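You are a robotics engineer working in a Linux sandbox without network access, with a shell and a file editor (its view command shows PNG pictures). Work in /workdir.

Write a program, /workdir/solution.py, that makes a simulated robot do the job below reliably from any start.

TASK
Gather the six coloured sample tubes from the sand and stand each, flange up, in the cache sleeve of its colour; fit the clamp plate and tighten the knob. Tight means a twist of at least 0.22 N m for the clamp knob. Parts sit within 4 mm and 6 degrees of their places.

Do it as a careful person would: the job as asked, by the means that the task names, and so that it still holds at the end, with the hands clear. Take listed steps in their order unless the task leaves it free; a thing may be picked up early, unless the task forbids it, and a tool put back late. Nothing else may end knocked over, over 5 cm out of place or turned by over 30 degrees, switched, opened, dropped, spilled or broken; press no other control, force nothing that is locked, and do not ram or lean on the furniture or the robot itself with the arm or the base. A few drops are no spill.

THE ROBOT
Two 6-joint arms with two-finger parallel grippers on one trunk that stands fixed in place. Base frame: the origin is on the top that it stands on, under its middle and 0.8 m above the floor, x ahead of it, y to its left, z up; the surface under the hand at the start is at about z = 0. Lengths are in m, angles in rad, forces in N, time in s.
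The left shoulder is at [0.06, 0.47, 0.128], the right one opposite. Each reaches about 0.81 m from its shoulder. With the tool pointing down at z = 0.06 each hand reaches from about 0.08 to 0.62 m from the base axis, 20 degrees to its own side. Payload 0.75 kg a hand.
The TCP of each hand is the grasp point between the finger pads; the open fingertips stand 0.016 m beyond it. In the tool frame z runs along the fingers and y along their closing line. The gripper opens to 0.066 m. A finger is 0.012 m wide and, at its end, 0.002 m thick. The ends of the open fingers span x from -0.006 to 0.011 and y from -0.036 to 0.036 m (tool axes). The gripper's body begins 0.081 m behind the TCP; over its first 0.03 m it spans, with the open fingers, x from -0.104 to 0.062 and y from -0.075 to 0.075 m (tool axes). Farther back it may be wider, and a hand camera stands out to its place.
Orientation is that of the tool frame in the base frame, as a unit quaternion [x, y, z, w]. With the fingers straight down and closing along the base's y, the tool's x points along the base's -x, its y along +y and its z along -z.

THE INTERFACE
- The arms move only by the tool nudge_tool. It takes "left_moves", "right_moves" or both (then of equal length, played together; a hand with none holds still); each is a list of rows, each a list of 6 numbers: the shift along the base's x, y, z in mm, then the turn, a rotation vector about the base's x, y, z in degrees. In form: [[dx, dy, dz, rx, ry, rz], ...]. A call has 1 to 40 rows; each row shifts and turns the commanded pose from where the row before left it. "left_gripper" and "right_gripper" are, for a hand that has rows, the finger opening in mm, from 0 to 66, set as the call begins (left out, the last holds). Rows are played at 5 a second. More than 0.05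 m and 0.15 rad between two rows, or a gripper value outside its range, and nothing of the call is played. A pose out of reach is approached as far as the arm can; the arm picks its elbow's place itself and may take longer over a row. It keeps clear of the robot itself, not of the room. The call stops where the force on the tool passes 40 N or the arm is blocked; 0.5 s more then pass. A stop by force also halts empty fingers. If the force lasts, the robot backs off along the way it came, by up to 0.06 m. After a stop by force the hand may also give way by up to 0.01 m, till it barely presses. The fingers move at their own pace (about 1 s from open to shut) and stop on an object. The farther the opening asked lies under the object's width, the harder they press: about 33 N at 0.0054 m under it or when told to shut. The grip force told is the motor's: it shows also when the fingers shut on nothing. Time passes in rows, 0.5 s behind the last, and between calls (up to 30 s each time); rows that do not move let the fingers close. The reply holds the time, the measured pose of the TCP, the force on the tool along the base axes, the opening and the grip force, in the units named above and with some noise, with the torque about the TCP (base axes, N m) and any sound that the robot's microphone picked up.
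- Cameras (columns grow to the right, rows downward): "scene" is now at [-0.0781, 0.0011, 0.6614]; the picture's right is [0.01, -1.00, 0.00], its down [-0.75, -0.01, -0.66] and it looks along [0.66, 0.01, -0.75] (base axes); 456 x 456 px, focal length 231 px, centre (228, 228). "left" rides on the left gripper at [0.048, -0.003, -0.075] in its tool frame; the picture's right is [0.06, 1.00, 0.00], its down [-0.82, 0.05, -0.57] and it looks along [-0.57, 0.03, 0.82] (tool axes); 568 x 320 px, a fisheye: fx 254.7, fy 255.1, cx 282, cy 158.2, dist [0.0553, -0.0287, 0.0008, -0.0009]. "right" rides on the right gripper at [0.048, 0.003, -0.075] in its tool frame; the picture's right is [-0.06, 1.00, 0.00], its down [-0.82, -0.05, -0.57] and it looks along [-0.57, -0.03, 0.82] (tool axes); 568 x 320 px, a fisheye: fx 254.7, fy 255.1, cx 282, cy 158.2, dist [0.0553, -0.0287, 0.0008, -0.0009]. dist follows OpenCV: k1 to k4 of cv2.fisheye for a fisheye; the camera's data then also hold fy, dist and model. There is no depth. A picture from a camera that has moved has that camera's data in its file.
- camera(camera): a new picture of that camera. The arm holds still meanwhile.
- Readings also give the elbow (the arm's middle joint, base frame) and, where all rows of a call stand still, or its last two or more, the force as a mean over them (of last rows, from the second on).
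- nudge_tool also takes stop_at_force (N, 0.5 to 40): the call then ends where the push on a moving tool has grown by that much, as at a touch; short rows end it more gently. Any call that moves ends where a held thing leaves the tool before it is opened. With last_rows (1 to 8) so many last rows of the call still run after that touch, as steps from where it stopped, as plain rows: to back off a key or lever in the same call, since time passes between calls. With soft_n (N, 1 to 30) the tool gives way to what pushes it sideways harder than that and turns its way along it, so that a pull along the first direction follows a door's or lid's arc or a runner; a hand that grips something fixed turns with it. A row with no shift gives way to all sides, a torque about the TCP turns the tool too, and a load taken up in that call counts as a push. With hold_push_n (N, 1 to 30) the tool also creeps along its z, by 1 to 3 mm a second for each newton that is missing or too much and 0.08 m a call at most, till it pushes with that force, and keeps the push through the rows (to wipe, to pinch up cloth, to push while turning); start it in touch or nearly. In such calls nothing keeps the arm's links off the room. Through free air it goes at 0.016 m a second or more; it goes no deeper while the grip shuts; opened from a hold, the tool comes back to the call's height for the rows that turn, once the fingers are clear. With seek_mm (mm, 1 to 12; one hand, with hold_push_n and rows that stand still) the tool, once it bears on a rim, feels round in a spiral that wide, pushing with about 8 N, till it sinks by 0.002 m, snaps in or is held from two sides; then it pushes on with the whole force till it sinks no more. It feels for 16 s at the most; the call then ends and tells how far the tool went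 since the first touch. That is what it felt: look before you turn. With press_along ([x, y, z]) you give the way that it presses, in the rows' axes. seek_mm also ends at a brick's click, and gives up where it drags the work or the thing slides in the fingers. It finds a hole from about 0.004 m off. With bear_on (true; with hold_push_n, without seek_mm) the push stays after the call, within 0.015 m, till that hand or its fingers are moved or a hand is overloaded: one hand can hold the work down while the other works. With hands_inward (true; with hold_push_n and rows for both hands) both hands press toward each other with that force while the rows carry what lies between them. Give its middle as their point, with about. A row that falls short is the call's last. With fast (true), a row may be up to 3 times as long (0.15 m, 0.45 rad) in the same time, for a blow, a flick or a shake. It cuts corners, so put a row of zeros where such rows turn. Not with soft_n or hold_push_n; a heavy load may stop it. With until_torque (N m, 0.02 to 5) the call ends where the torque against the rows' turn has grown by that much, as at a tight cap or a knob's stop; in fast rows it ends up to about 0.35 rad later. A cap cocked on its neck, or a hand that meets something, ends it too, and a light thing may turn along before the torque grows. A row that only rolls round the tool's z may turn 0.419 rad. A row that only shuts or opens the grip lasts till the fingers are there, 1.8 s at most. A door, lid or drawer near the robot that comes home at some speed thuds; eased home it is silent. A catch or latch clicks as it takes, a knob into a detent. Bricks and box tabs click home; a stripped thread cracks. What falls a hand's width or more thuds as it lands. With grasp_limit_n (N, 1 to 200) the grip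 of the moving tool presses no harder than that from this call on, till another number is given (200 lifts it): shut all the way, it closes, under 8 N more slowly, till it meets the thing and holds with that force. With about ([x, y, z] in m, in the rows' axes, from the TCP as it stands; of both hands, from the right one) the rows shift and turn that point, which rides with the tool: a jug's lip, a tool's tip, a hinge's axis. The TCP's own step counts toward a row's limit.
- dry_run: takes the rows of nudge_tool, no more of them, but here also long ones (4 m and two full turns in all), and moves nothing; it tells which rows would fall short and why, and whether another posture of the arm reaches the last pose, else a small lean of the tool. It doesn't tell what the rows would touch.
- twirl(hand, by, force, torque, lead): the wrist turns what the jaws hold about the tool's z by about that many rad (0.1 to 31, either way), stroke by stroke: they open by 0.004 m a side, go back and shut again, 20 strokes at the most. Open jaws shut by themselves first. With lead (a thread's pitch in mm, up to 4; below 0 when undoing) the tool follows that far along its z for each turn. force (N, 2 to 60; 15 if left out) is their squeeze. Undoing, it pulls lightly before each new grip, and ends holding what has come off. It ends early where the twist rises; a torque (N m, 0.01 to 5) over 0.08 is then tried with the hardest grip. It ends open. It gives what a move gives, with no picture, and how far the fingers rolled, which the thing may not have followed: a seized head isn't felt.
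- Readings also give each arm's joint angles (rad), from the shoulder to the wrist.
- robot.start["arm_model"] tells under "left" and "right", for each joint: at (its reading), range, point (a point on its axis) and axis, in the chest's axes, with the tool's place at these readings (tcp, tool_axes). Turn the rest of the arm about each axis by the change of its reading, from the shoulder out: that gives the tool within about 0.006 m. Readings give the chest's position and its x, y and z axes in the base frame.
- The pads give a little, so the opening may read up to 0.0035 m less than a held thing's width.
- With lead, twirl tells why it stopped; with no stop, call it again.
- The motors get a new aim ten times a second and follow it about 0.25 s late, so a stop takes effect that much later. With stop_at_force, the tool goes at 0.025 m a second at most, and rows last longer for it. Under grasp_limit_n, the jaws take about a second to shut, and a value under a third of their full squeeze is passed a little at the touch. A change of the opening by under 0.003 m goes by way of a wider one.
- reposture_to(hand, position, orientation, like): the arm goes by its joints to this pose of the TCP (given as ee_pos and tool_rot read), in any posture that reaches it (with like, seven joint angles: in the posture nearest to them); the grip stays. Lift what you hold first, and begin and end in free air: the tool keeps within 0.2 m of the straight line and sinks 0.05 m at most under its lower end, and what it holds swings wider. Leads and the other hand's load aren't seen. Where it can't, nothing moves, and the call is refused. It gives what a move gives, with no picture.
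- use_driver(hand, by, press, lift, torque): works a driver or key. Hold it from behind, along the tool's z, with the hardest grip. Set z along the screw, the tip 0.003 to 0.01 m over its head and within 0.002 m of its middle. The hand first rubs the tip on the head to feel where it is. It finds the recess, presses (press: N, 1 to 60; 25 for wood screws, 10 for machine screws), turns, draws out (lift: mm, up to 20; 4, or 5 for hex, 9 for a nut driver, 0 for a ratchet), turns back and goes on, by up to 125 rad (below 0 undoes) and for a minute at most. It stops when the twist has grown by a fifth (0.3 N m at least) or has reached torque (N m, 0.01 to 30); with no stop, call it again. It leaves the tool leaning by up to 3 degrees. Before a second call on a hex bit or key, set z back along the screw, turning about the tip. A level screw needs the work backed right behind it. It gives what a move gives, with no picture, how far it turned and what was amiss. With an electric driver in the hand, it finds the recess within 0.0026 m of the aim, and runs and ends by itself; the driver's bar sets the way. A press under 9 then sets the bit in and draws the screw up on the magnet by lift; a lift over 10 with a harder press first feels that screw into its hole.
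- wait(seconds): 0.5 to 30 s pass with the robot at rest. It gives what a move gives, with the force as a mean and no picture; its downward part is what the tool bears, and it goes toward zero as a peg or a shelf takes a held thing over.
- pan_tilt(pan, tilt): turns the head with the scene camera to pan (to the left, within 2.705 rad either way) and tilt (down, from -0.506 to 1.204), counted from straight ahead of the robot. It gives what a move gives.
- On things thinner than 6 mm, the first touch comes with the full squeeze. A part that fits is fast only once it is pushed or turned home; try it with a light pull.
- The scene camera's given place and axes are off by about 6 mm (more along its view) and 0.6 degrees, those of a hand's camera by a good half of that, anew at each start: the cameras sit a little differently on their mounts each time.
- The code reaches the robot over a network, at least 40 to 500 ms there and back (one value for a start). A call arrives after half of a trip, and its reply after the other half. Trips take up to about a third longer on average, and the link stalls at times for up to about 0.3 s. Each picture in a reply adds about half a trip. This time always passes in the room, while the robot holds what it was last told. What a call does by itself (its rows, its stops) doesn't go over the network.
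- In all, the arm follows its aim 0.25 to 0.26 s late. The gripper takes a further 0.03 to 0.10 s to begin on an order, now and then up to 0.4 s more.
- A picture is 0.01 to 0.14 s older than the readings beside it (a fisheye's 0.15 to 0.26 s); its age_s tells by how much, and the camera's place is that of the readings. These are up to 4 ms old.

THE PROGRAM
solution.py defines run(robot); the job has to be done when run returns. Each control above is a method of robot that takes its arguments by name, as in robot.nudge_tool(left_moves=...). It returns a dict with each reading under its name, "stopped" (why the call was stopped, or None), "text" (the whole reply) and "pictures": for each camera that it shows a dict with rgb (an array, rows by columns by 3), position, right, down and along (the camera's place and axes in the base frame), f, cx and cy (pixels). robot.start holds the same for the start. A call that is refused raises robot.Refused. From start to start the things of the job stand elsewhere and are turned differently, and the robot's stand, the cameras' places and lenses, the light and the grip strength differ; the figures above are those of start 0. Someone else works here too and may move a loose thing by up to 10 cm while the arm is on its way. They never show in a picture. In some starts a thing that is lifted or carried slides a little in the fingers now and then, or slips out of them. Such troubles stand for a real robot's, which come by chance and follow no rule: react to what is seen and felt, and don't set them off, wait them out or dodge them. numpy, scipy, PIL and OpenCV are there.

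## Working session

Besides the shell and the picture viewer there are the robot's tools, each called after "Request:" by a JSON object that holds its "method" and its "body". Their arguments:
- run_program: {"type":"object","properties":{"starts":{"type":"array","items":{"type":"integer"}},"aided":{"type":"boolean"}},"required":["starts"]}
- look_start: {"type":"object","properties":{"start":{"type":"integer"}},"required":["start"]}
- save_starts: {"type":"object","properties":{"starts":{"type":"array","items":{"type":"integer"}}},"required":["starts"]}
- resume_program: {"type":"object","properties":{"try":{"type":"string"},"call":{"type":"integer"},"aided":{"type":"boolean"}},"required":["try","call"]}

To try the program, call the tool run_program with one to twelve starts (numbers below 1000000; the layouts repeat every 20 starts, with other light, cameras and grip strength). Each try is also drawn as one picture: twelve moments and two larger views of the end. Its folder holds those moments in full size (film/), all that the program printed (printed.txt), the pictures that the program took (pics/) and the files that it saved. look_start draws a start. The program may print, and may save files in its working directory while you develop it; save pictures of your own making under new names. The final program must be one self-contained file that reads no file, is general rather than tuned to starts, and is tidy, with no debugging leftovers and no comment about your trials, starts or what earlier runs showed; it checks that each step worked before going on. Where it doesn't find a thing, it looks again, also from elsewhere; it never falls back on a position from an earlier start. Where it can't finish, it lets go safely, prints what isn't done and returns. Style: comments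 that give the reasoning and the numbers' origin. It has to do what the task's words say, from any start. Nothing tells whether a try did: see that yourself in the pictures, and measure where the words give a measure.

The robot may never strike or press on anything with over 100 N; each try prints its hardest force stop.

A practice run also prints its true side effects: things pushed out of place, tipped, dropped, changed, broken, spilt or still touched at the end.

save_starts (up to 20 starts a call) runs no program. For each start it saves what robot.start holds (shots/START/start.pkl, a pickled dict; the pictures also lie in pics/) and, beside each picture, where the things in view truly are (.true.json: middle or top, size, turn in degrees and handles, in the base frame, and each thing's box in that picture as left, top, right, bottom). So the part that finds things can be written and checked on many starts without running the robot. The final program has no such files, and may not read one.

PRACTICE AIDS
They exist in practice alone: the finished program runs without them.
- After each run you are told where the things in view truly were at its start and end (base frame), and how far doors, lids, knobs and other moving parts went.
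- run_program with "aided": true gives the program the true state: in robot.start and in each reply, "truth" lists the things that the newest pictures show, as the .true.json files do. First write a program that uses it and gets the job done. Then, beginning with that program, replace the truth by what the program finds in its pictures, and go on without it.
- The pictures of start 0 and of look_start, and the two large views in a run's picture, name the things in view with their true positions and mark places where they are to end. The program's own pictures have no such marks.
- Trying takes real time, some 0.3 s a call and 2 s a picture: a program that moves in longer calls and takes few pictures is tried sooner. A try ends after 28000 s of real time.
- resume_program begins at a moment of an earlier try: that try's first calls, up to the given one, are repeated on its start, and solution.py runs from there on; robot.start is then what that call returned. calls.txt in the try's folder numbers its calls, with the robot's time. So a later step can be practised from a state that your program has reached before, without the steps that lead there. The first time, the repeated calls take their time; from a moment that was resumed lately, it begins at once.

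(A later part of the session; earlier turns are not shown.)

```bash
cd /workdir && ls && wc -l src/* dev/* && cat build.sh && cat src/a_geometry.py src/b_things.py
```

```text
build.sh
dev
pics
runs
shots
solution.py
src
start0
v
   203 src/a_geometry.py
    99 src/b_things.py
   333 src/c_vision.py
   147 src/d_arm.py
   132 src/e_cell.py
   180 src/f_sight.py
   134 src/g_hands.py
   183 src/h_tubes.py
    55 src/i_clamp.py
    40 src/k_job.py
    16 dev/a1.py
    79 dev/c1.pkl
    71 dev/c2.pkl
    18 dev/cal.py
    22 dev/col.py
   144 dev/d1.pkl
    17 dev/dbg.py
   119 dev/debug.py
    23 dev/e1.py
    17 dev/e2.py
    11 dev/e3.py
    50 dev/exp_base.py
    13 dev/fake.py
    16 dev/geo.py
    61 dev/kin.py
     4 dev/m.py
     8 dev/m2.py
    12 dev/mont.py
     1 dev/s.sh
    24 dev/t.py
    13 dev/t2.py
     8 dev/t3.py
     9 dev/t4.py
    12 dev/v1.py
     8 dev/v2.py
     7 dev/v3.py
     8 dev/v4.py
    22 dev/v5.py
     6 dev/v6.py
    10 dev/v7.py
   124 dev/vis.py
    12 dev/x1.py
     5 dev/x2.py
    25 dev/x3.py
    29 dev/x4.py
    34 dev/x5.py
  2564 total
#!/bin/bash
# usage: build.sh            -> final solution;  build.sh dev/x.py -> with debug hooks and that run()
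cd /workdir
if [ -z "$1" ]; then cat src/[0-9a-z]_*.py > solution.py; else cat src/[0-9a-z]_*.py dev/debug.py "$@" > solution.py; fi
python -m pyflakes solution.py 2>/dev/null | head; python -c "import ast;ast.parse(open('solution.py').read())"; wc -l solution.py
import functools
import itertools
import math

import cv2
import numpy as np
from scipy.optimize import least_squares
from scipy.spatial import ConvexHull
from scipy.spatial.transform import Rotation

MM = 0.001
DEG = math.pi / 180
UP = np.array([0.0, 0.0, 1.0])


class Trouble(Exception):
    """A step did not work; the caller may look again and retry."""


# ---------------------------------------------------------------- poses (4 x 4 matrices)

def unit(v):
    return np.asarray(v, float) / (np.linalg.norm(v) + 1e-12)


def turn(v):
    """Rotation matrix of a rotation vector."""
    x, y, z = v
    a = math.sqrt(x * x + y * y + z * z) + 1e-12
    k = np.array([[0, -z, y], [z, 0, -x], [-y, x, 0]]) / a
    return np.eye(3) + math.sin(a) * k + (1 - math.cos(a)) * k @ k


def rotvec(rot):
    return Rotation.from_matrix(rot).as_rotvec()


def pose(rot=np.eye(3), at=(0, 0, 0)):
    T = np.eye(4)
    T[:3, :3], T[:3, 3] = rot, at
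    return T


def inverse(T):
    return pose(T[:3, :3].T, -T[:3, 3] @ T[:3, :3])


def apply(T, points):
    return np.asarray(points) @ T[:3, :3].T + T[:3, 3]


def shift(x=0.0, y=0.0, z=0.0):
    return pose(at=(x, y, z))


def spin(angle):
    return pose(turn((0, 0, angle)))


def small(d):
    """The pose made of a shift d[:3] and a rotation vector d[3:6]."""
    return pose(turn(d[3:6]), d[:3])


def frame(z, x, at=(0, 0, 0)):
    """The pose with this z axis and its x axis as near to x as can be."""
    z = unit(z)
    x = unit(x - z * np.dot(x, z))
    return pose(np.c_[x, np.cross(z, x), z], at)


def heading(azimuth, pitch=0.0):
    """Unit vector along an azimuth, dipping under the horizon by pitch."""
    return np.array([math.cos(azimuth) * math.cos(pitch), math.sin(azimuth) * math.cos(pitch), -math.sin(pitch)])


def aimed(azimuth, pitch, at=(0, 0, 0)):
    """Tool pose along heading(azimuth, pitch), jaws closing level, hand camera underneath."""
    return frame(heading(azimuth, pitch), heading(azimuth, pitch + 90 * DEG), at)


def between(A, B, part):
    return pose(turn(part * rotvec(B[:3, :3] @ A[:3, :3].T)) @ A[:3, :3], A[:3, 3] + part * (B[:3, 3] - A[:3, 3]))


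def lean(T):
    """Angle between a pose's z axis and the vertical."""
    return math.acos(np.clip(T[2, 2], -1, 1))


def ramp(x, zero, one):
    return np.clip((x - zero) / (one - zero), 0, 1)


# ---------------------------------------------------------------- the arms

# Links and ranges of robot.start["arm_model"], turned back to zero angles. The ranges are cut by
# 0.1 to 0.2 rad for the joints' zero errors, and the wrist keeps 0.3 rad from its straight,
# singular posture, through which nudge_tool does not follow.
SIDE = {"left": 1, "right": -1}
UPPER_ARM, FOREARM, HAND = np.array([0.0595, 0.0, 0.3]), 0.3, 0.1998
LOW = np.array([0.0, -1.7, 0.50, -2.8, 0.30, -2.75])
HIGH = np.array([1.9, 1.12, 2.9, 2.8, 2.10, 2.75])


def shoulder(hand):
    return np.array([0.06, 0.47 * SIDE[hand], 0.128])


def forward(hand, q):
    """Tool pose, elbow and wrist centre at the joint angles q."""
    s = SIDE[hand]
    base = turn((0, 0, -s * q[0]))
    elbow = shoulder(hand) + base @ turn((0, q[1], 0)) @ UPPER_ARM
    rot = base @ turn((0, q[1] + q[2], 0))
    wrist = elbow + FOREARM * rot[:, 2]
    rot = rot @ turn((0, 0, -s * q[3])) @ turn((0, q[4], 0)) @ turn((0, 0, -s * q[5]))
    return pose(rot, wrist + HAND * rot[:, 2]), elbow, wrist


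def tool_at(hand, q):
    return forward(hand, q)[0]


def solve(hand, T, slack=0.0):
    """Joint angles for a tool pose (elbow up, wrist bent down), or None if out of range."""
    s = SIDE[hand]
    w = T[:3, 3] - HAND * T[:3, 2] - shoulder(hand)
    upper, kink = np.linalg.norm(UPPER_ARM), math.atan2(UPPER_ARM[0], UPPER_ARM[2])
    c = (w @ w - upper ** 2 - FOREARM ** 2) / (2 * upper * FOREARM)
    if abs(c) > 1:
        return None
    bend, azimuth = math.acos(c), math.atan2(w[1], w[0])
    q2 = (math.atan2(math.hypot(w[0], w[1]), w[2]) - kink
          - math.atan2(FOREARM * math.sin(bend), upper + FOREARM * c))
    m = (turn((0, 0, azimuth)) @ turn((0, q2 + bend + kink, 0))).T @ T[:3, :3]
    q = np.array([-s * azimuth, q2, bend + kink, -s * math.atan2(m[1, 2], m[0, 2]),
                  math.acos(np.clip(m[2, 2], -1, 1)), -s * math.atan2(m[2, 1], -m[2, 0])])
    return q if np.all((q >= LOW - slack) & (q <= HIGH + slack)) else None


def leeway(q):
    """How far the nearest joint is from the end of its working range."""
    return min((q - LOW).min(), (HIGH - q).min())


class Hull:
    """Convex piece of the gripper, from boxes (x0, x1, y0, y1, z) in mm that it is stretched over."""

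    def __init__(self, *sections):
        self.corners = MM * np.array([(x, y, s[4]) for s in sections for x in s[:2] for y in s[2:4]], float)
        self.planes = np.unique(ConvexHull(self.corners).equations.round(6), axis=0)

    def distance(self, points):
        return (points @ self.planes[:, :3].T + self.planes[:, 3]).max(1)

    def cuts(self, origin, points):
        """Which of the lines from origin to the points pass through the piece."""
        start = self.planes[:, :3] @ origin + self.planes[:, 3]
        rate = (points - origin) @ self.planes[:, :3].T + 1e-12
        t = -start / rate
        return np.where(rate < 0, t, 0).max(1, initial=0) < np.where(rate > 0, t, 1).min(1, initial=1)


# The gripper in tool axes: the task's figures, completed from side views by the other hand's camera.
FINGERS = {s: Hull((-6, 11, 0, 3 * s, 16), (-27, 33, 0, 28 * s, -47), (-21, 21, 0, 30 * s, -73)) for s in (1, -1)}
HOUSING = [Hull((-23, 23, -76, 76, -73), (-23, 23, -76, 76, -101)),
           Hull((20, 64, -10, 10, -73), (20, 64, -10, 10, -97)),
           Hull((-115, -35, -28, 28, -96), (-115, -35, -28, 28, -140)),
           Hull((-38, 38, -38, 38, -101), (-38, 38, -38, 38, -225))]


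def gripper(T, opening):
    """The gripper's pieces with their poses."""
    return [(FINGERS[s], T @ shift(y=s * opening / 2)) for s in (1, -1)] + [(h, T) for h in HOUSING]


def beads(a, b, radius):
    """Balls (x, y, z, radius) that fill a rod from a to b."""
    n = 2 + int(np.linalg.norm(np.subtract(b, a)) / (0.9 * radius))
    return np.c_[np.linspace(a, b, n), np.full(n, radius)]


def moved(T, balls):
    return np.c_[apply(T, balls[:, :3]), balls[:, 3]]


def gap(balls, others):
    if not len(balls) or not len(others):
        return 1.0
    square = (balls[:, :3] ** 2).sum(1)[:, None] + (others[:, :3] ** 2).sum(1) - 2 * balls[:, :3] @ others[:, :3].T
    return (np.sqrt(np.maximum(square, 0)) - balls[:, 3:] - others[:, 3]).min()


def arm_balls(hand, q, opening):
    """A whole arm as an obstacle for the other one."""
    T, elbow, wrist = forward(hand, q)
    y = opening / 2
    rods = [((0, s * y, 0.01), (0, s * (y + 0.014), -0.04), 0.018) for s in (1, -1)]
    rods += [((0, -y - 0.014, -0.055), (0, y + 0.014, -0.055), 0.033), ((0, -0.06, -0.087), (0, 0.06, -0.087), 0.03),
             ((0.05, 0, -0.085), (-0.09, 0, -0.12), 0.034), ((0, 0, -0.1), (0, 0, -0.2), 0.05)]
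    return np.vstack([moved(T, np.vstack([beads(*r) for r in rods])),
                      beads(wrist, elbow, 0.045), beads(elbow, shoulder(hand), 0.05)])


# ---------------------------------------------------------------- the things, as stacks of cones

COLOURS = ["green", "blue", "purple", "red", "orange", "yellow"]  # the sleeves' order round the post
PAINTS = COLOURS + ["grey", "dark", "hole"]


class Shape:
    """Cut cones along z: (x, y, z0, z1, r0, r1) in mm, paint, and the weight of their edges in a fit."""

    def __init__(self, parts):
        self.size = MM * np.array([p[:6] for p in parts], float)
        self.paint = np.array([PAINTS.index(p[6]) for p in parts])
        self.weight = np.array([p[7] for p in parts], float)

    def points(self, part, along, angle):
        x, y, z0, z1, r0, r1 = self.size[part].T
        r = r0 + along * (r1 - r0)
        return np.c_[x + r * np.cos(angle), y + r * np.sin(angle), z0 + along * (z1 - z0)]

    def cast(self, eye, rays):
        """Distance to the first part that each ray meets (9 m for none), and that part."""
        x, y, z0, z1, r0, r1 = self.size.T
        slope = (r1 - r0) / (z1 - z0)
        ox, oy, r = eye[0] - x, eye[1] - y, r0 + slope * (eye[2] - z0)
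        dx, dy, dz = rays[:, :1], rays[:, 1:2], rays[:, 2:] + 1e-12
        a, b = dx * dx + dy * dy - (slope * dz) ** 2 + 1e-12, dx * ox + dy * oy - r * slope * dz
        root = b * b - a * (ox * ox + oy * oy - r * r)
        t = (-b - np.sqrt(np.maximum(root, 0))) / a
        z = eye[2] + t * dz
        t = np.where((root > 0) & (t > 0) & (z >= z0) & (z <= z1), t, 9.0)
        for level, radius in ((z0, r0), (z1, r1)):
            u = (level - eye[2]) / dz
            t = np.where((u > 0) & (u < t) & ((ox + u * dx) ** 2 + (oy + u * dy) ** 2 <= radius ** 2), u, t)
        return t.min(1), t.argmin(1)

    def outline(self, eye, density):
        """Samples (part, along, angle, is a flank) on rims and flanks, density of them per radian of view."""
        rows = [np.zeros((0, 4))]
        for k in np.flatnonzero(self.weight):
            x, y, z0, z1, r0, r1 = self.size[k]
            view = eye - (x, y, (z0 + z1) / 2)
            per_m, aside = density / np.linalg.norm(view), math.hypot(view[0], view[1]) + 1e-9
            for end, r in ((0, r0), (1, r1))[int(z1 - z0 < 0.3 * MM):]:
                n = int(np.clip(2 * math.pi * r * per_m, 10, 160))
                rows.append(np.c_[np.full(n, k), np.full(n, end), np.arange(n) * 2 * math.pi / n, np.zeros(n)])
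            c = (r0 + (r1 - r0) * (eye[2] - z0) / (z1 - z0)) / aside
            n = int((z1 - z0) * per_m * aside / np.linalg.norm(view))
            for s in (1, -1) if abs(c) < 1 and n else ():
                angle = math.atan2(view[1], view[0]) + s * math.acos(c)
                rows.append(np.c_[np.full(n, k), (np.arange(n) + 0.5) / n, np.full(n, angle), np.ones(n)])
        part, along, angle, flank = np.vstack(rows).T
        return part.astype(int), along, angle, flank


# Sizes were measured by fitting these shapes to hand camera pictures, with the plate's 150 mm as the scale.
# The cache's origin is on the sand under the post, its x axis points to the green sleeve.
RING, FLOOR, MOUTH, SHOULDER, STUD_TOP = 60 * MM, 30 * MM, 147.8 * MM, 221 * MM, 267 * MM
SLEEVES = {c: RING * heading(i * 60 * DEG) for i, c in enumerate(COLOURS)}
CACHE = Shape([part for c, (x, y, _) in ((c, at / MM) for c, at in SLEEVES.items())
               for part in ((x, y, 128.4, 147.8, 17.2, 17.2, c, 1), (x, y, 34.9, 128.4, 14.4, 14.4, "grey", 0.5),
                            (x, y, 30, 34.9, 18.8, 18.8, c, 0.5))]
              + [(0, 0, 30, 221, 6, 6, "grey", 0.5), (0, 0, 221, 267, 3.6, 3.6, "grey", 0.5)])
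# A tube's origin is its tip, and z points to the flange.
TUBE_LENGTH = 195 * MM
TUBES = {c: Shape([(0, 0, 0, 4, 8, 11, "grey", 0.5), (0, 0, 4, 18, 11, 11, "grey", 0.7),
                   (0, 0, 18, 24, 9.5, 9.5, "dark", 0.7), (0, 0, 24, 116, 10, 10, c, 1),
                   (0, 0, 116, 130, 9.5, 9.5, "dark", 0.7), (0, 0, 130, 143, 13.5, 13.5, c, 1),
                   (0, 0, 143, 148, 9.5, 9.5, "dark", 0), (0, 0, 148, 151, 13, 13, "grey", 0),
                   (0, 0, 151, 168, 13.5, 13.5, c, 1), (0, 0, 168, 183, 13, 13, "grey", 0.5),
                   (0, 0, 183, 195, 13, 20.5, "grey", 0.3)]) for c in COLOURS}
# The origins of plate and knob are the middles of their undersides.
PLATE_HEIGHT, KNOB_HEIGHT = 20 * MM, 24 * MM
PLATE = Shape([(0, 0, 0, 3.7, 75, 75, "yellow", 1), (0, 0, 3.7, 20, 15, 15, "yellow", 1),
               (0, 0, 20, 20.1, 4.5, 4.5, "hole", 1)])
KNOB = Shape([(0, 0, 0, 8, 12, 12, "dark", 1), (0, 0, 8, 24, 20, 20, "dark", 1), (0, 0, 24, 24.1, 4, 4, "hole", 1)])
SHAPES = {**TUBES, "plate": PLATE, "knob": KNOB}


def disc_balls(x, y, z, radius, ball):
    rings = np.arange(radius - ball, -ball / 2, -1.6 * ball)
    return np.array([(x + r * math.cos(a), y + r * math.sin(a), z, ball) for r in rings
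                     for a in np.linspace(0, 2 * math.pi, 1 + int(5 * abs(r) / ball), endpoint=False)])


# The same things as balls, for keeping clear of them. The cache's foot spans three circles.
FOOT = [(0, 0, 0.085), (0, 0.1675, 0.030), (-0.082, 0.087, 0.022)]
FOOT_BALLS = np.vstack([disc_balls(*(a + k * np.subtract(b, a))[:2], 0.015, a[2] + k * (b[2] - a[2]), 0.015)
                        for a, b, k in ((FOOT[0], FOOT[1], 0), (FOOT[0], FOOT[1], 0.6), (FOOT[0], FOOT[1], 1),
                                        (FOOT[2], FOOT[0], 0), (FOOT[2], FOOT[0], 0.3), (FOOT[2], FOOT[1], 0.4))])
SLEEVE_BALLS = {c: np.vstack([beads(at + FLOOR * UP, at + (MOUTH - 0.015) * UP, 0.017),
                              disc_balls(at[0], at[1], MOUTH - 0.005, 0.018, 0.005)]) for c, at in SLEEVES.items()}
POST_BALLS = beads(FLOOR * UP, (STUD_TOP - 0.005) * UP, 0.0065)
TUBE_BALLS = np.vstack([beads(0.011 * UP, 0.125 * UP, 0.011), beads(0.135 * UP, 0.18 * UP, 0.014),
                        disc_balls(0, 0, 0.190, 0.021, 0.005)])
BALLS = {**{c: TUBE_BALLS for c in COLOURS},
         "plate": np.vstack([disc_balls(0, 0, -0.002, 0.076, 0.006), disc_balls(0, 0, 0.012, 0.016, 0.008)]),
         "knob": np.vstack([disc_balls(0, 0, z, 0.021, 0.007) for z in (0.007, 0.017)])}
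```

```bash
cd /workdir && cat src/c_vision.py src/d_arm.py
```

```text
# ---------------------------------------------------------------- pictures

# Per paint: hue, the hue errors that count fully and not at all, the saturations that count not at all
# and fully, the least brightness. The sand shares the hue of orange, so that one needs the most saturation,
# and the sand's glow on the black fingers keeps the warm colours from being told in deep shadow.
HUES = {"red": (356, 9, 15, 0.35, 0.55, 0.1), "orange": (28, 10, 15, 0.5, 0.65, 0.1),
        "yellow": (52, 10, 16, 0.3, 0.5, 0.1), "green": (130, 30, 45, 0.2, 0.4, 0.04),
        "blue": (220, 14, 22, 0.35, 0.55, 0.07), "purple": (275, 24, 34, 0.25, 0.45, 0.07)}


def likeness(rgb):
    """For each of PAINTS, how much each colour looks like it (0 to 1)."""
    hsv = cv2.cvtColor(np.ascontiguousarray(rgb, np.float32).reshape(-1, 1, 3), cv2.COLOR_RGB2HSV)
    h, s, v = np.moveaxis(hsv.reshape(rgb.shape), -1, 0)

    def off(hue):
        return np.abs((h - hue + 180) % 360 - 180)

    maps = [ramp(off(hue), none, full) * ramp(s, s0, s1) * ramp(v, dim, 2.2 * dim)
            for hue, full, none, s0, s1, dim in (HUES[c] for c in COLOURS)]
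    grey = np.where(off(30) < 45, ramp(s, 0.32, 0.14), ramp(s, 0.5, 0.3)) * ramp(v, 0.15, 0.3)
    return np.stack(maps + [grey, ramp(v, 0.62, 0.35) * ramp(s * v, 0.22, 0.12), ramp(v, 0.7, 0.4)]).astype(np.float32)


def sample(image, uv):
    flat = np.asarray(uv, np.float32).reshape(-1, uv.shape[-2], 2)
    values = cv2.remap(image, flat, None, cv2.INTER_LINEAR, borderMode=cv2.BORDER_REPLICATE)
    return values.reshape(uv.shape[:-1] + image.shape[2:])


class Lens:
    """Pinhole or fisheye projection between camera axes and pixels."""

    def __init__(self, data):
        self.focal = np.array([data["f"], data.get("fy", data["f"])])
        self.centre = np.array([data["cx"], data["cy"]])
        self.bend = np.r_[np.asarray(data["dist"])[::-1], 1.0] if "dist" in data else None
        self.size = np.array(data["rgb"].shape[1::-1])

    def pixels(self, points):
        if self.bend is None:
            return self.centre + self.focal * points[..., :2] / np.maximum(points[..., 2:], 1e-3)
        r = np.linalg.norm(points[..., :2], axis=-1, keepdims=True) + 1e-12
        angle = np.arctan2(r, points[..., 2:])
        return self.centre + self.focal * points[..., :2] / r * angle * np.polyval(self.bend, angle ** 2)

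    def rays(self, uv):
        xy = (uv - self.centre) / self.focal
        r = np.linalg.norm(xy, axis=-1, keepdims=True) + 1e-12
        angle = np.arctan(r)
        if self.bend is not None:
            for _ in range(6):
                angle = r / np.polyval(self.bend, angle ** 2)
        return np.concatenate([np.sin(angle) * xy / r, np.cos(angle)], -1)

    def shows(self, points, border=3):
        """Which points fall into the picture; a fisheye's corners are black from 60 degrees off its axis."""
        uv = self.pixels(points)
        ahead = points[..., 2] > 0.5 * np.linalg.norm(points, axis=-1)
        return ahead & np.all((uv > border) & (uv < self.size - 1 - border), -1)


def told_pose(data):
    return pose(np.c_[data["right"], data["down"], data["along"]], data["position"])


def hidden(pieces, eye, points):
    """Which points the gripper pieces hide from the eye."""
    mask = np.zeros(len(points), bool)
    for hull, T in pieces:
        back = inverse(T)
        mask |= hull.cuts(apply(back, eye), apply(back, points))
    return mask


def first_hit(bodies, eye, rays):
    """Distance, paint and body (-1 for none) that each ray meets first among the (shape, pose) bodies."""
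    far, paint, body = np.full(len(rays), 9.0), np.full(len(rays), -1), np.full(len(rays), -1)
    for i, (shape, T) in enumerate(bodies):
        t, part = shape.cast(apply(inverse(T), eye), rays @ T[:3, :3])
        nearer = t < far
        far[nearer], paint[nearer], body[nearer] = t[nearer], shape.paint[part[nearer]], i
    return far, paint, body


class View:
    """A camera's lens and pose, with the gripper pieces that may be in its way."""

    def __init__(self, lens, camera, pieces):
        self.lens, self.camera, self.pieces = lens, camera, pieces

    def look_from(self, camera):
        """Correct the camera's pose; the grippers keep their places in the picture."""
        change = camera @ inverse(self.camera)
        self.camera, self.pieces = camera, [(hull, change @ T) for hull, T in self.pieces]

    def pixels(self, points):
        return self.lens.pixels(apply(inverse(self.camera), points))

    def rays(self, uv):
        return self.lens.rays(uv) @ self.camera[:3, :3].T

    def sees(self, points, bodies=(), depth=3 * MM):
        """Which points are in the picture and at most depth behind the surface of a body."""
        eye = self.camera[:3, 3]
        ok = self.lens.shows(apply(inverse(self.camera), points))
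        ok[ok] = ~hidden(self.pieces, eye, points[ok])
        far = np.linalg.norm(points[ok] - eye, axis=1)
        ok[ok] = first_hit(bodies, eye, (points[ok] - eye) / far[:, None])[0] > far - depth
        return ok


class Picture(View):
    def __init__(self, data, camera, pieces):
        super().__init__(Lens(data), camera, pieces)
        self.rgb = data["rgb"].astype(np.float32) / 255
        self.like = likeness(self.rgb)


class Edges:
    """Points on one body's outline where the paint changes, each with the three likeliest edges near it."""

    def __init__(self, picture, bodies, index, reach):
        shape, T = bodies[index]
        eye = picture.camera[:3, 3]
        part, along, angle, flank = shape.outline(apply(inverse(T), eye), picture.lens.focal[0] / 2.5)
        local = shape.points(part, along, angle)
        keep = picture.sees(apply(T, local), bodies)
        part, along, angle, flank, local = (a[keep] for a in (part, along, angle, flank, local))
        uv = picture.pixels(apply(T, local))
        tangent = picture.pixels(apply(T, shape.points(part, along + flank * 1e-3, angle + (1 - flank) * 1e-3))) - uv
        tangent /= np.linalg.norm(tangent, axis=1, keepdims=True) + 1e-12
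        normal = np.c_[tangent[:, 1], -tangent[:, 0]]
        # An edge is of use only with one paint for 1.5 px on either side of it.
        a2, a, b, b2 = (first_hit(bodies, eye, picture.rays(uv + e * normal))[1] for e in (-1.5, -0.3, 0.3, 1.5))
        own = shape.paint[part]
        normal[b == own] *= -1
        keep = (a != b) & (a == a2) & (b == b2) & ((a == own) | (b == own))
        beyond = np.where(b == own, a, b)[keep]
        self.local, self.uv, self.normal = local[keep], uv[keep], normal[keep]
        self.weight, self.paint, self.free = shape.weight[part[keep]], own[keep], beyond < 0
        self.offset = self.score = np.zeros((0, 3))
        if keep.any():
            self.search(picture, tangent[keep], beyond, reach)

    def search(self, picture, tangent, beyond, reach):
        """Score each peak of contrast along the normals by the paints 2 px before and behind it."""
        s = np.arange(-reach - 2, reach + 2.01, 0.5)
        line = self.uv[:, None] + s[:, None] * self.normal[:, None]
        profile = sum(sample(picture.rgb, line + e * tangent[:, None]) for e in (-1, 0, 1)) / 3
        like, rows = likeness(profile), np.arange(len(line))
        inner, outer = like[self.paint, rows], np.where(self.free[:, None], 1, like[beyond, rows])
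        g = np.linalg.norm(profile[:, 2:] - profile[:, :-2], axis=2)
        g = (g[:, :-2] + 2 * g[:, 1:-1] + g[:, 2:]) / 4
        g0, g1, g2 = g[:, 1:-3], g[:, 2:-2], g[:, 3:-1]
        # A colour has to end at its edge; grey may go on as bright sand, and a hole lies in a dark knob.
        ends = np.array([1.0] * len(COLOURS) + [0.8, 0.8, 0.0])[self.paint, None]
        score = (((g1 > g0) & (g1 >= g2)) * g1 / (g1 + 0.05) * (0.05 + inner[:, :-8])
                 * (1.05 - ends * inner[:, 8:]) * (0.3 + 0.7 * outer[:, 8:]))
        offset = s[4:-4] + np.clip(0.25 * (g0 - g2) / np.minimum(g0 - 2 * g1 + g2, -1e-6), -0.5, 0.5)
        best = np.argsort(-score, 1)[:, :3]
        self.offset, self.score = np.take_along_axis(offset, best, 1), np.take_along_axis(score, best, 1)

    def match(self, at, blur):
        """The offset that each point is drawn to from at, and how firmly."""
        p = self.score * np.exp(-0.5 * ((self.offset - at[:, None]) / blur) ** 2)
        total = p.sum(1)
        return (p * self.offset).sum(1) / (total + 1e-12), self.weight * total / (total + 0.1)


class Fit:
    """Least squares fit of outlines to a picture's edges.

    place(x) gives the camera's pose and the (shape, pose) bodies for the unknowns x, which are drawn to zero
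    with the standard deviations spread. The first count bodies are fitted, the rest only hide things.
    Each body has one more unknown, the width by which blur and glare swell its outline.
    """

    def __init__(self, picture, place, spread, count=1, reaches=(10, 6, 3, 3)):
        n = len(spread)
        prior = np.diag(np.r_[spread, [0.5] * count] ** -2.0)
        x = np.zeros(n + count)
        for reach in reaches:
            camera, bodies = place(x[:n])
            picture.look_from(camera)
            edges = [Edges(picture, bodies, i, reach) for i in range(count)]
            slopes = [np.zeros((len(e.uv), n + count)) for e in edges]
            for k in range(n):
                camera, bodies = place(x[:n] + 1e-5 * np.eye(n)[k])
                for e, J, (_, T) in zip(edges, slopes, bodies):
                    uv = picture.lens.pixels(apply(inverse(camera) @ T, e.local))
                    J[:, k] = ((uv - e.uv) * e.normal).sum(1) / 1e-5
            for i, (e, J) in enumerate(zip(edges, slopes)):
                J[:, n + i] = e.free
            start = np.r_[x[:n], np.zeros(count)]
            for blur in np.geomspace(reach / 2, max(0.7, reach / 6), 8):
                info, pull = np.zeros_like(prior), np.zeros(n + count)
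                for e, J in zip(edges, slopes):
                    target, weight = e.match(J @ (x - start), blur)
                    # Neighbouring points err alike, so five of them count as one.
                    weighted = J.T * weight / (5 * blur ** 2)
                    info += weighted @ J
                    pull += weighted @ (target + J @ start)
                x = np.linalg.solve(info + prior, pull)
        self.x = x[:n]
        self.camera, self.bodies = place(self.x)
        picture.look_from(self.camera)
        self.covariance = np.linalg.inv(info + prior)[:n, :n]
        # Per body: how many outline points found their edge, and which share of those in view that is.
        self.found = [e.match(J @ (x - start), 0.8)[1].sum() for e, J in zip(edges, slopes)]
        self.share = [found / (e.weight.sum() + 5) for found, e in zip(self.found, edges)]


def swing_onto(picture, bodies, span=60):
    """Turn the camera by up to span pixels, so that the bodies' colours fall on the picture's."""
    v, u = np.mgrid[0:picture.lens.size[1]:2, 0:picture.lens.size[0]:2]
    uv = np.stack([u, v], -1).reshape(-1, 2).astype(float)
    paint = first_hit(bodies, picture.camera[:3, 3], picture.rays(uv))[1].reshape(u.shape)
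    pad, total = span // 2, np.zeros((span + 1, span + 1))
    for i in range(len(COLOURS)):
        mask = (paint == i).astype(np.float32)
        image = np.pad(picture.like[i, ::2, ::2], pad)
        template = 1.5 * mask - 0.5 * cv2.dilate(mask, np.ones((5, 5)))
        total += cv2.matchTemplate(image, template, cv2.TM_CCORR) / (mask.sum() + 30)
    coloured = ((paint >= 0) & (paint < len(COLOURS))).ravel()
    if coloured.any():
        middle = uv[coloured].mean(0)
        seen = middle + 2 * (np.array(np.unravel_index(total.argmax(), total.shape))[::-1] - pad)
        picture.look_from(picture.camera @ pose(turn(np.cross(*picture.lens.rays(np.array([seen, middle]))))))


def best_covering(picture, shape, poses):
    """Of many poses, the one whose coloured parts cover most of that colour and least else in the picture."""
    paint = shape.paint.min()
    v, u = np.mgrid[2:picture.lens.size[1]:5, 2:picture.lens.size[0]:5].reshape(2, -1)
    rays = picture.rays(np.c_[u, v].astype(float))
    gain = picture.like[paint, v, u] - 0.4 * ramp(picture.rgb[v, u].max(1), 0.08, 0.2)  # deep shadow tells nothing
    return max(poses, key=lambda T: gain[first_hit([(shape, T)], picture.camera[:3, 3], rays)[1] == paint].sum())


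class Plan:
    """The picture redrawn as seen from above, for things at height z within the arms' working area."""

    CELL = 3.5 * MM

    def __init__(self, picture, z, bodies=()):
        x, y = np.meshgrid(np.arange(0.1, 0.72, self.CELL), np.arange(-0.54, 0.54, self.CELL), indexing="ij")
        self.points = np.stack([x, y, np.full_like(x, z)], -1)
        self.picture, self.uv = picture, picture.pixels(self.points)
        coarse = self.points[::2, ::2]
        seen = picture.sees(coarse.reshape(-1, 3), bodies).reshape(coarse.shape[:2])
        self.seen = np.kron(seen, np.ones((2, 2)))[:x.shape[0], :x.shape[1]].astype(np.float32)

    @classmethod
    def stencil(cls, radius):
        n = int(radius / cls.CELL)
        return np.mgrid[-n:n + 1, -n:n + 1] * cls.CELL

    def paint(self, name):
        return sample(self.picture.like[PAINTS.index(name)], self.uv) * self.seen

    @staticmethod
    def contrast(image, inner, outer):
        """For each cell, the image's mean under the inner stencil less that under the outer one."""
        return cv2.filter2D(image, -1, (inner / inner.sum() - outer / outer.sum()).astype(np.float32))

    def peaks(self, score, count):
        """The cells of the highest peaks that lie at least 40 mm apart."""
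        tops = np.argwhere((score == cv2.dilate(score, np.ones((23, 23)))) & (score > 0.12))
        return sorted(map(tuple, tops), key=lambda cell: -score[cell])[:count]


def spot_cache(picture):
    """Rough pose of the cache, where the six collars' colours form their ring, or None."""
    plan = Plan(picture, MOUTH - 8 * MM)
    r = np.hypot(*Plan.stencil(0.035))
    blobs = {c: np.clip(Plan.contrast(plan.paint(c), r < 0.017, (r > 0.026) & (r < 0.035)), 0, 0.6) for c in COLOURS}
    yaws = np.arange(0, 360, 4) * DEG
    scores = np.array([sum(np.roll(blobs[c], -np.round(apply(spin(yaw), at)[:2] / Plan.CELL).astype(int), (0, 1))
                           for c, at in SLEEVES.items()) for yaw in yaws])
    k, i, j = np.unravel_index(scores.argmax(), scores.shape)
    # A collar scores 0.6 at most, so this takes three of them.
    return shift(*plan.points[i, j, :2]) @ spin(yaws[k]) if scores.max() > 1.4 else None


def lying(x, y, yaw):
    """A tube with its middle at x, y: it rests on its 11 mm tip and 20.5 mm flange, so it rises by 3 degrees."""
    return frame(heading(yaw, -3 * DEG), -UP, (x, y, 16 * MM)) @ shift(z=-TUBE_LENGTH / 2)


def spot_tube(plan, colour, count):
    """Rough poses of a lying tube by its coloured stretches, each with the flange at either end."""
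    x, y = Plan.stencil(0.105)
    shape, image, yaws, scores = TUBES[colour], plan.paint(colour), np.arange(0, 360, 6) * DEG, []
    painted = shape.size[shape.paint == PAINTS.index(colour)]
    for yaw in yaws:
        along = x * math.cos(yaw) + y * math.sin(yaw) + TUBE_LENGTH / 2
        aside = np.abs(y * math.cos(yaw) - x * math.sin(yaw))
        mask = sum((along > z0) & (along < z1) & (aside < r) for _, _, z0, z1, r, _ in painted)
        scores.append(Plan.contrast(image, mask, (along > 0) & (along < TUBE_LENGTH) & (aside < 0.024) & (mask == 0)))
    scores = np.array(scores)
    poses = []
    for cell in plan.peaks(scores.max(0), count):
        near = np.linalg.norm(plan.points - plan.points[cell], axis=2) < 0.05
        best = scores[:, cell[0], cell[1]].argmax()
        for k in (best, (best + len(yaws) // 2) % len(yaws)):
            poses.append(lying(*plan.points[near][scores[k][near].argmax(), :2], yaws[k]))
    return poses


def spot_disc(plan, paint, radius, count):
    """Rough middles of round patches of one paint in the plan's plane."""
    r = np.hypot(*Plan.stencil(radius + 0.015))
    score = Plan.contrast(plan.paint(paint), r < radius, (r > radius + 0.005) & (r < radius + 0.015))
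    return [plan.points[cell] for cell in plan.peaks(score, count)]


def fit_thing(picture, shape, guess, spread, others=(), reaches=(10, 6, 3, 3)):
    """Pose of one thing with the camera's pose taken as known.

    spread: shifts in m along the base's axes, then turns about them round the thing's middle.
    """
    middle = shift(*apply(guess, shape.size[:, 3].max() / 2 * UP))
    camera = picture.camera
    return Fit(picture, lambda x: (camera, [(shape, middle @ small(x) @ inverse(middle) @ guess), *others]),
               spread, 1, reaches)


def fit_camera(picture, camera, bodies, spread, reaches=(10, 6, 3, 3)):
    """Pose of the camera from the first body, whose pose is taken as known."""
    return Fit(picture, lambda x: (camera @ small(x), bodies), np.repeat(spread, 3), 1, reaches)


# ---------------------------------------------------------------- moving an arm

OPEN = 66 * MM
# Half the width of each joint's dead band: the aim has to lead by this much before friction lets go.
PLAY = np.array([4, 9, 5.5, 4, 3, 5]) * 1e-3
# About how far hand and load move for each radian of a joint.
LEVER = np.array([0.55, 0.55, 0.45, 0.25, 0.3, 0.15])
# Points of the tool frame by which an error of the hand's pose is judged.
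SPAN = 0.04 * np.array([[1, 0, 0], [-0.5, 0.87, 0], [-0.5, -0.87, 0]])


class Link:
    """The robot's calls, keeping the newest readings."""

    def __init__(self, robot):
        self.robot, self.reply = robot, robot.start

    def call(self, name, **arguments):
        try:
            reply = getattr(self.robot, name)(**arguments)
        except self.robot.Refused as refusal:
            raise Trouble(f"{name} was refused: {refusal}") from None
        if "left_joint angles" in reply:
            self.reply = reply
        return reply


def rows_between(A, B):
    """Rows of nudge_tool from one pose to the next, split to keep under its 0.05 m and 0.15 rad."""
    move, rot = B[:3, 3] - A[:3, 3], rotvec(B[:3, :3] @ A[:3, :3].T)
    n = 1 + int(max(np.linalg.norm(move) / 0.048, np.linalg.norm(rot) / 0.145))
    return [(np.r_[move / MM, rot / DEG] / n).tolist()] * n


def line(hand, A, B):
    """Joint angles along the straight line between two tool poses, or None if it leaves the arm's range."""
    n = 2 + int(max(np.linalg.norm(B[:3, 3] - A[:3, 3]) / 0.015, np.linalg.norm(rotvec(B[:3, :3] @ A[:3, :3].T)) / 0.06))
    path = [solve(hand, between(A, B, part), 0.07) for part in np.linspace(0, 1, n)]
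    return None if any(q is None for q in path) else path


class Arm:
    """One arm. Its angles and poses are true ones: the readings plus the calibrated zero errors."""

    def __init__(self, link, hand):
        self.link, self.hand = link, hand
        self.zero = np.zeros(6)
        picture = link.reply["pictures"][hand]
        self.lens = Lens(picture)
        self.mount = self.told_mount = inverse(self.tool) @ told_pose(picture)
        self.aim = None  # the pose that the robot is commanded to, while that is known
        self.sag = np.zeros(6)  # where the joints rest, less their aims, with friction left out
        self.load = self.grip = None  # name of what it holds, and that thing's pose in the tool frame

    def reading(self, name):
        return np.asarray(self.link.reply[f"{self.hand}_{name}"], float)

    @property
    def q(self):
        return np.delete(self.reading("joint angles"), 2) + self.zero  # the third reading belongs to no joint

    @property
    def tool(self):
        return tool_at(self.hand, self.q)

    @property
    def width(self):
        return float(self.reading("grip_width"))

    def sync(self):
        """In free air: learn the commanded pose again, which a stop or a search leaves unknown."""
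        if self.aim is None:
            q = self.q - self.zero - self.sag
            T = tool_at(self.hand, q)
            self.link.call("reposture_to", hand=self.hand, position=T[:3, 3].tolist(), like=np.insert(q, 2, 0).tolist(),
                           orientation=Rotation.from_matrix(T[:3, :3]).as_quat().tolist())
            self.aim = T

    def nudge(self, rows, opening=None, **options):
        """Play rows; returns why they were stopped, or None."""
        if opening is not None:
            options[self.hand + "_gripper"] = float(opening / MM)
        for first in range(0, len(rows), 40):
            reply = self.link.call("nudge_tool", **{self.hand + "_moves": rows[first:first + 40]}, **options)
            if reply["stopped"]:
                self.aim = None
                return reply["stopped"]
        return None

    def jaws(self, opening):
        self.nudge([[0] * 6], opening)

    def follow(self, path, pace=1.0, free=True, **options):
        """Go through the joint angles of path, at 0.17 m/s times pace; returns why it was stopped, or None.

        Each joint's aim leads by its dead band. It ends in the band's middle, where the joint does not creep.
        Where the hand moved freely, the error that is left corrects the sag for the next move.
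        """
        corners = [self.q, *path]
        dense = np.vstack([np.linspace(a, b, 1 + int(np.abs(b - a).max() / 0.03), endpoint=False)
                           for a, b in zip(corners, corners[1:])] + [path[-1]])
        poses = [tool_at(self.hand, q) for q in dense]
        steps = [max(np.linalg.norm(B[:3, 3] - A[:3, 3]) / 0.034, np.linalg.norm(rotvec(B[:3, :3] @ A[:3, :3].T)) / 0.12,
                     np.abs(b - a).max() / 0.2) for A, B, a, b in zip(poses, poses[1:], dense, dense[1:])]
        length = np.r_[0, np.cumsum(steps)] / pace
        # The speed builds up and dies down over three rows, since the joints overshoot a sudden stop.
        n = int(length[-1] + min(3.99, 2 + 4 * length[-1]))
        time = np.r_[0, np.cumsum(np.minimum(np.minimum(np.arange(n) + 0.5, n - 0.5 - np.arange(n)), 3))]
        goals = np.array([np.interp(time / time[-1] * length[-1], length, joint) for joint in dense.T]).T
        rate = np.diff(goals, axis=0) / np.diff(time)[:, None] * time[-1]
        way = np.clip(rate / 0.0015, -1, 1)
        aims = goals[1:] + way * PLAY
        aims = [tool_at(self.hand, q - self.zero - self.sag) for q in (*aims, aims[-1], aims[-1], goals[-1])]
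        known = self.aim is not None
        start = self.aim if known else tool_at(self.hand, self.q - self.zero)  # a stop sets the aim to the reading
        self.aim = aims[-1] if known else None
        stopped = self.nudge([row for A, B in zip([start] + aims, aims) for row in rows_between(A, B)], **options)
        if free and known and not stopped:
            error = np.clip(-self.correction(poses[-1], SPAN), -0.02, 0.02)
            self.sag = np.clip(self.sag + 0.7 * np.abs(way[-1]) * error, -0.06, 0.06)
        return stopped

    def glide(self, T, pace=0.5, free=True, **options):
        """Go straight to a tool pose."""
        path = line(self.hand, self.tool, T)
        if path is None:
            raise Trouble(f"the {self.hand} arm cannot go straight there")
        return self.follow(path, pace, free, **options)

    def miss(self, T, points=SPAN):
        """How far the worst of these points of the tool frame is from where the pose T has it."""
        return np.linalg.norm(apply(self.tool, points) - apply(T, points), axis=1).max()

    def correction(self, T, points):
        """Small joint steps that bring the points to their places; steps that hardly move them are left out."""
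        now = apply(self.tool, points).ravel()
        J = np.array([apply(tool_at(self.hand, self.q + d), points).ravel() - now for d in 1e-6 * np.eye(6)]).T / 1e-6
        return np.linalg.solve(J.T @ J + 0.03 ** 2 * np.eye(6), J.T @ (apply(T, points).ravel() - now))

    def settle(self, T, within, points=SPAN, tries=5):
        """In free air: correct until these points of the tool frame are within so much of their places."""
        for _ in range(tries):
            if self.miss(T, points) < within or self.follow([self.q + self.correction(T, points)], 0.5):
                break
        return self.miss(T, points)
```

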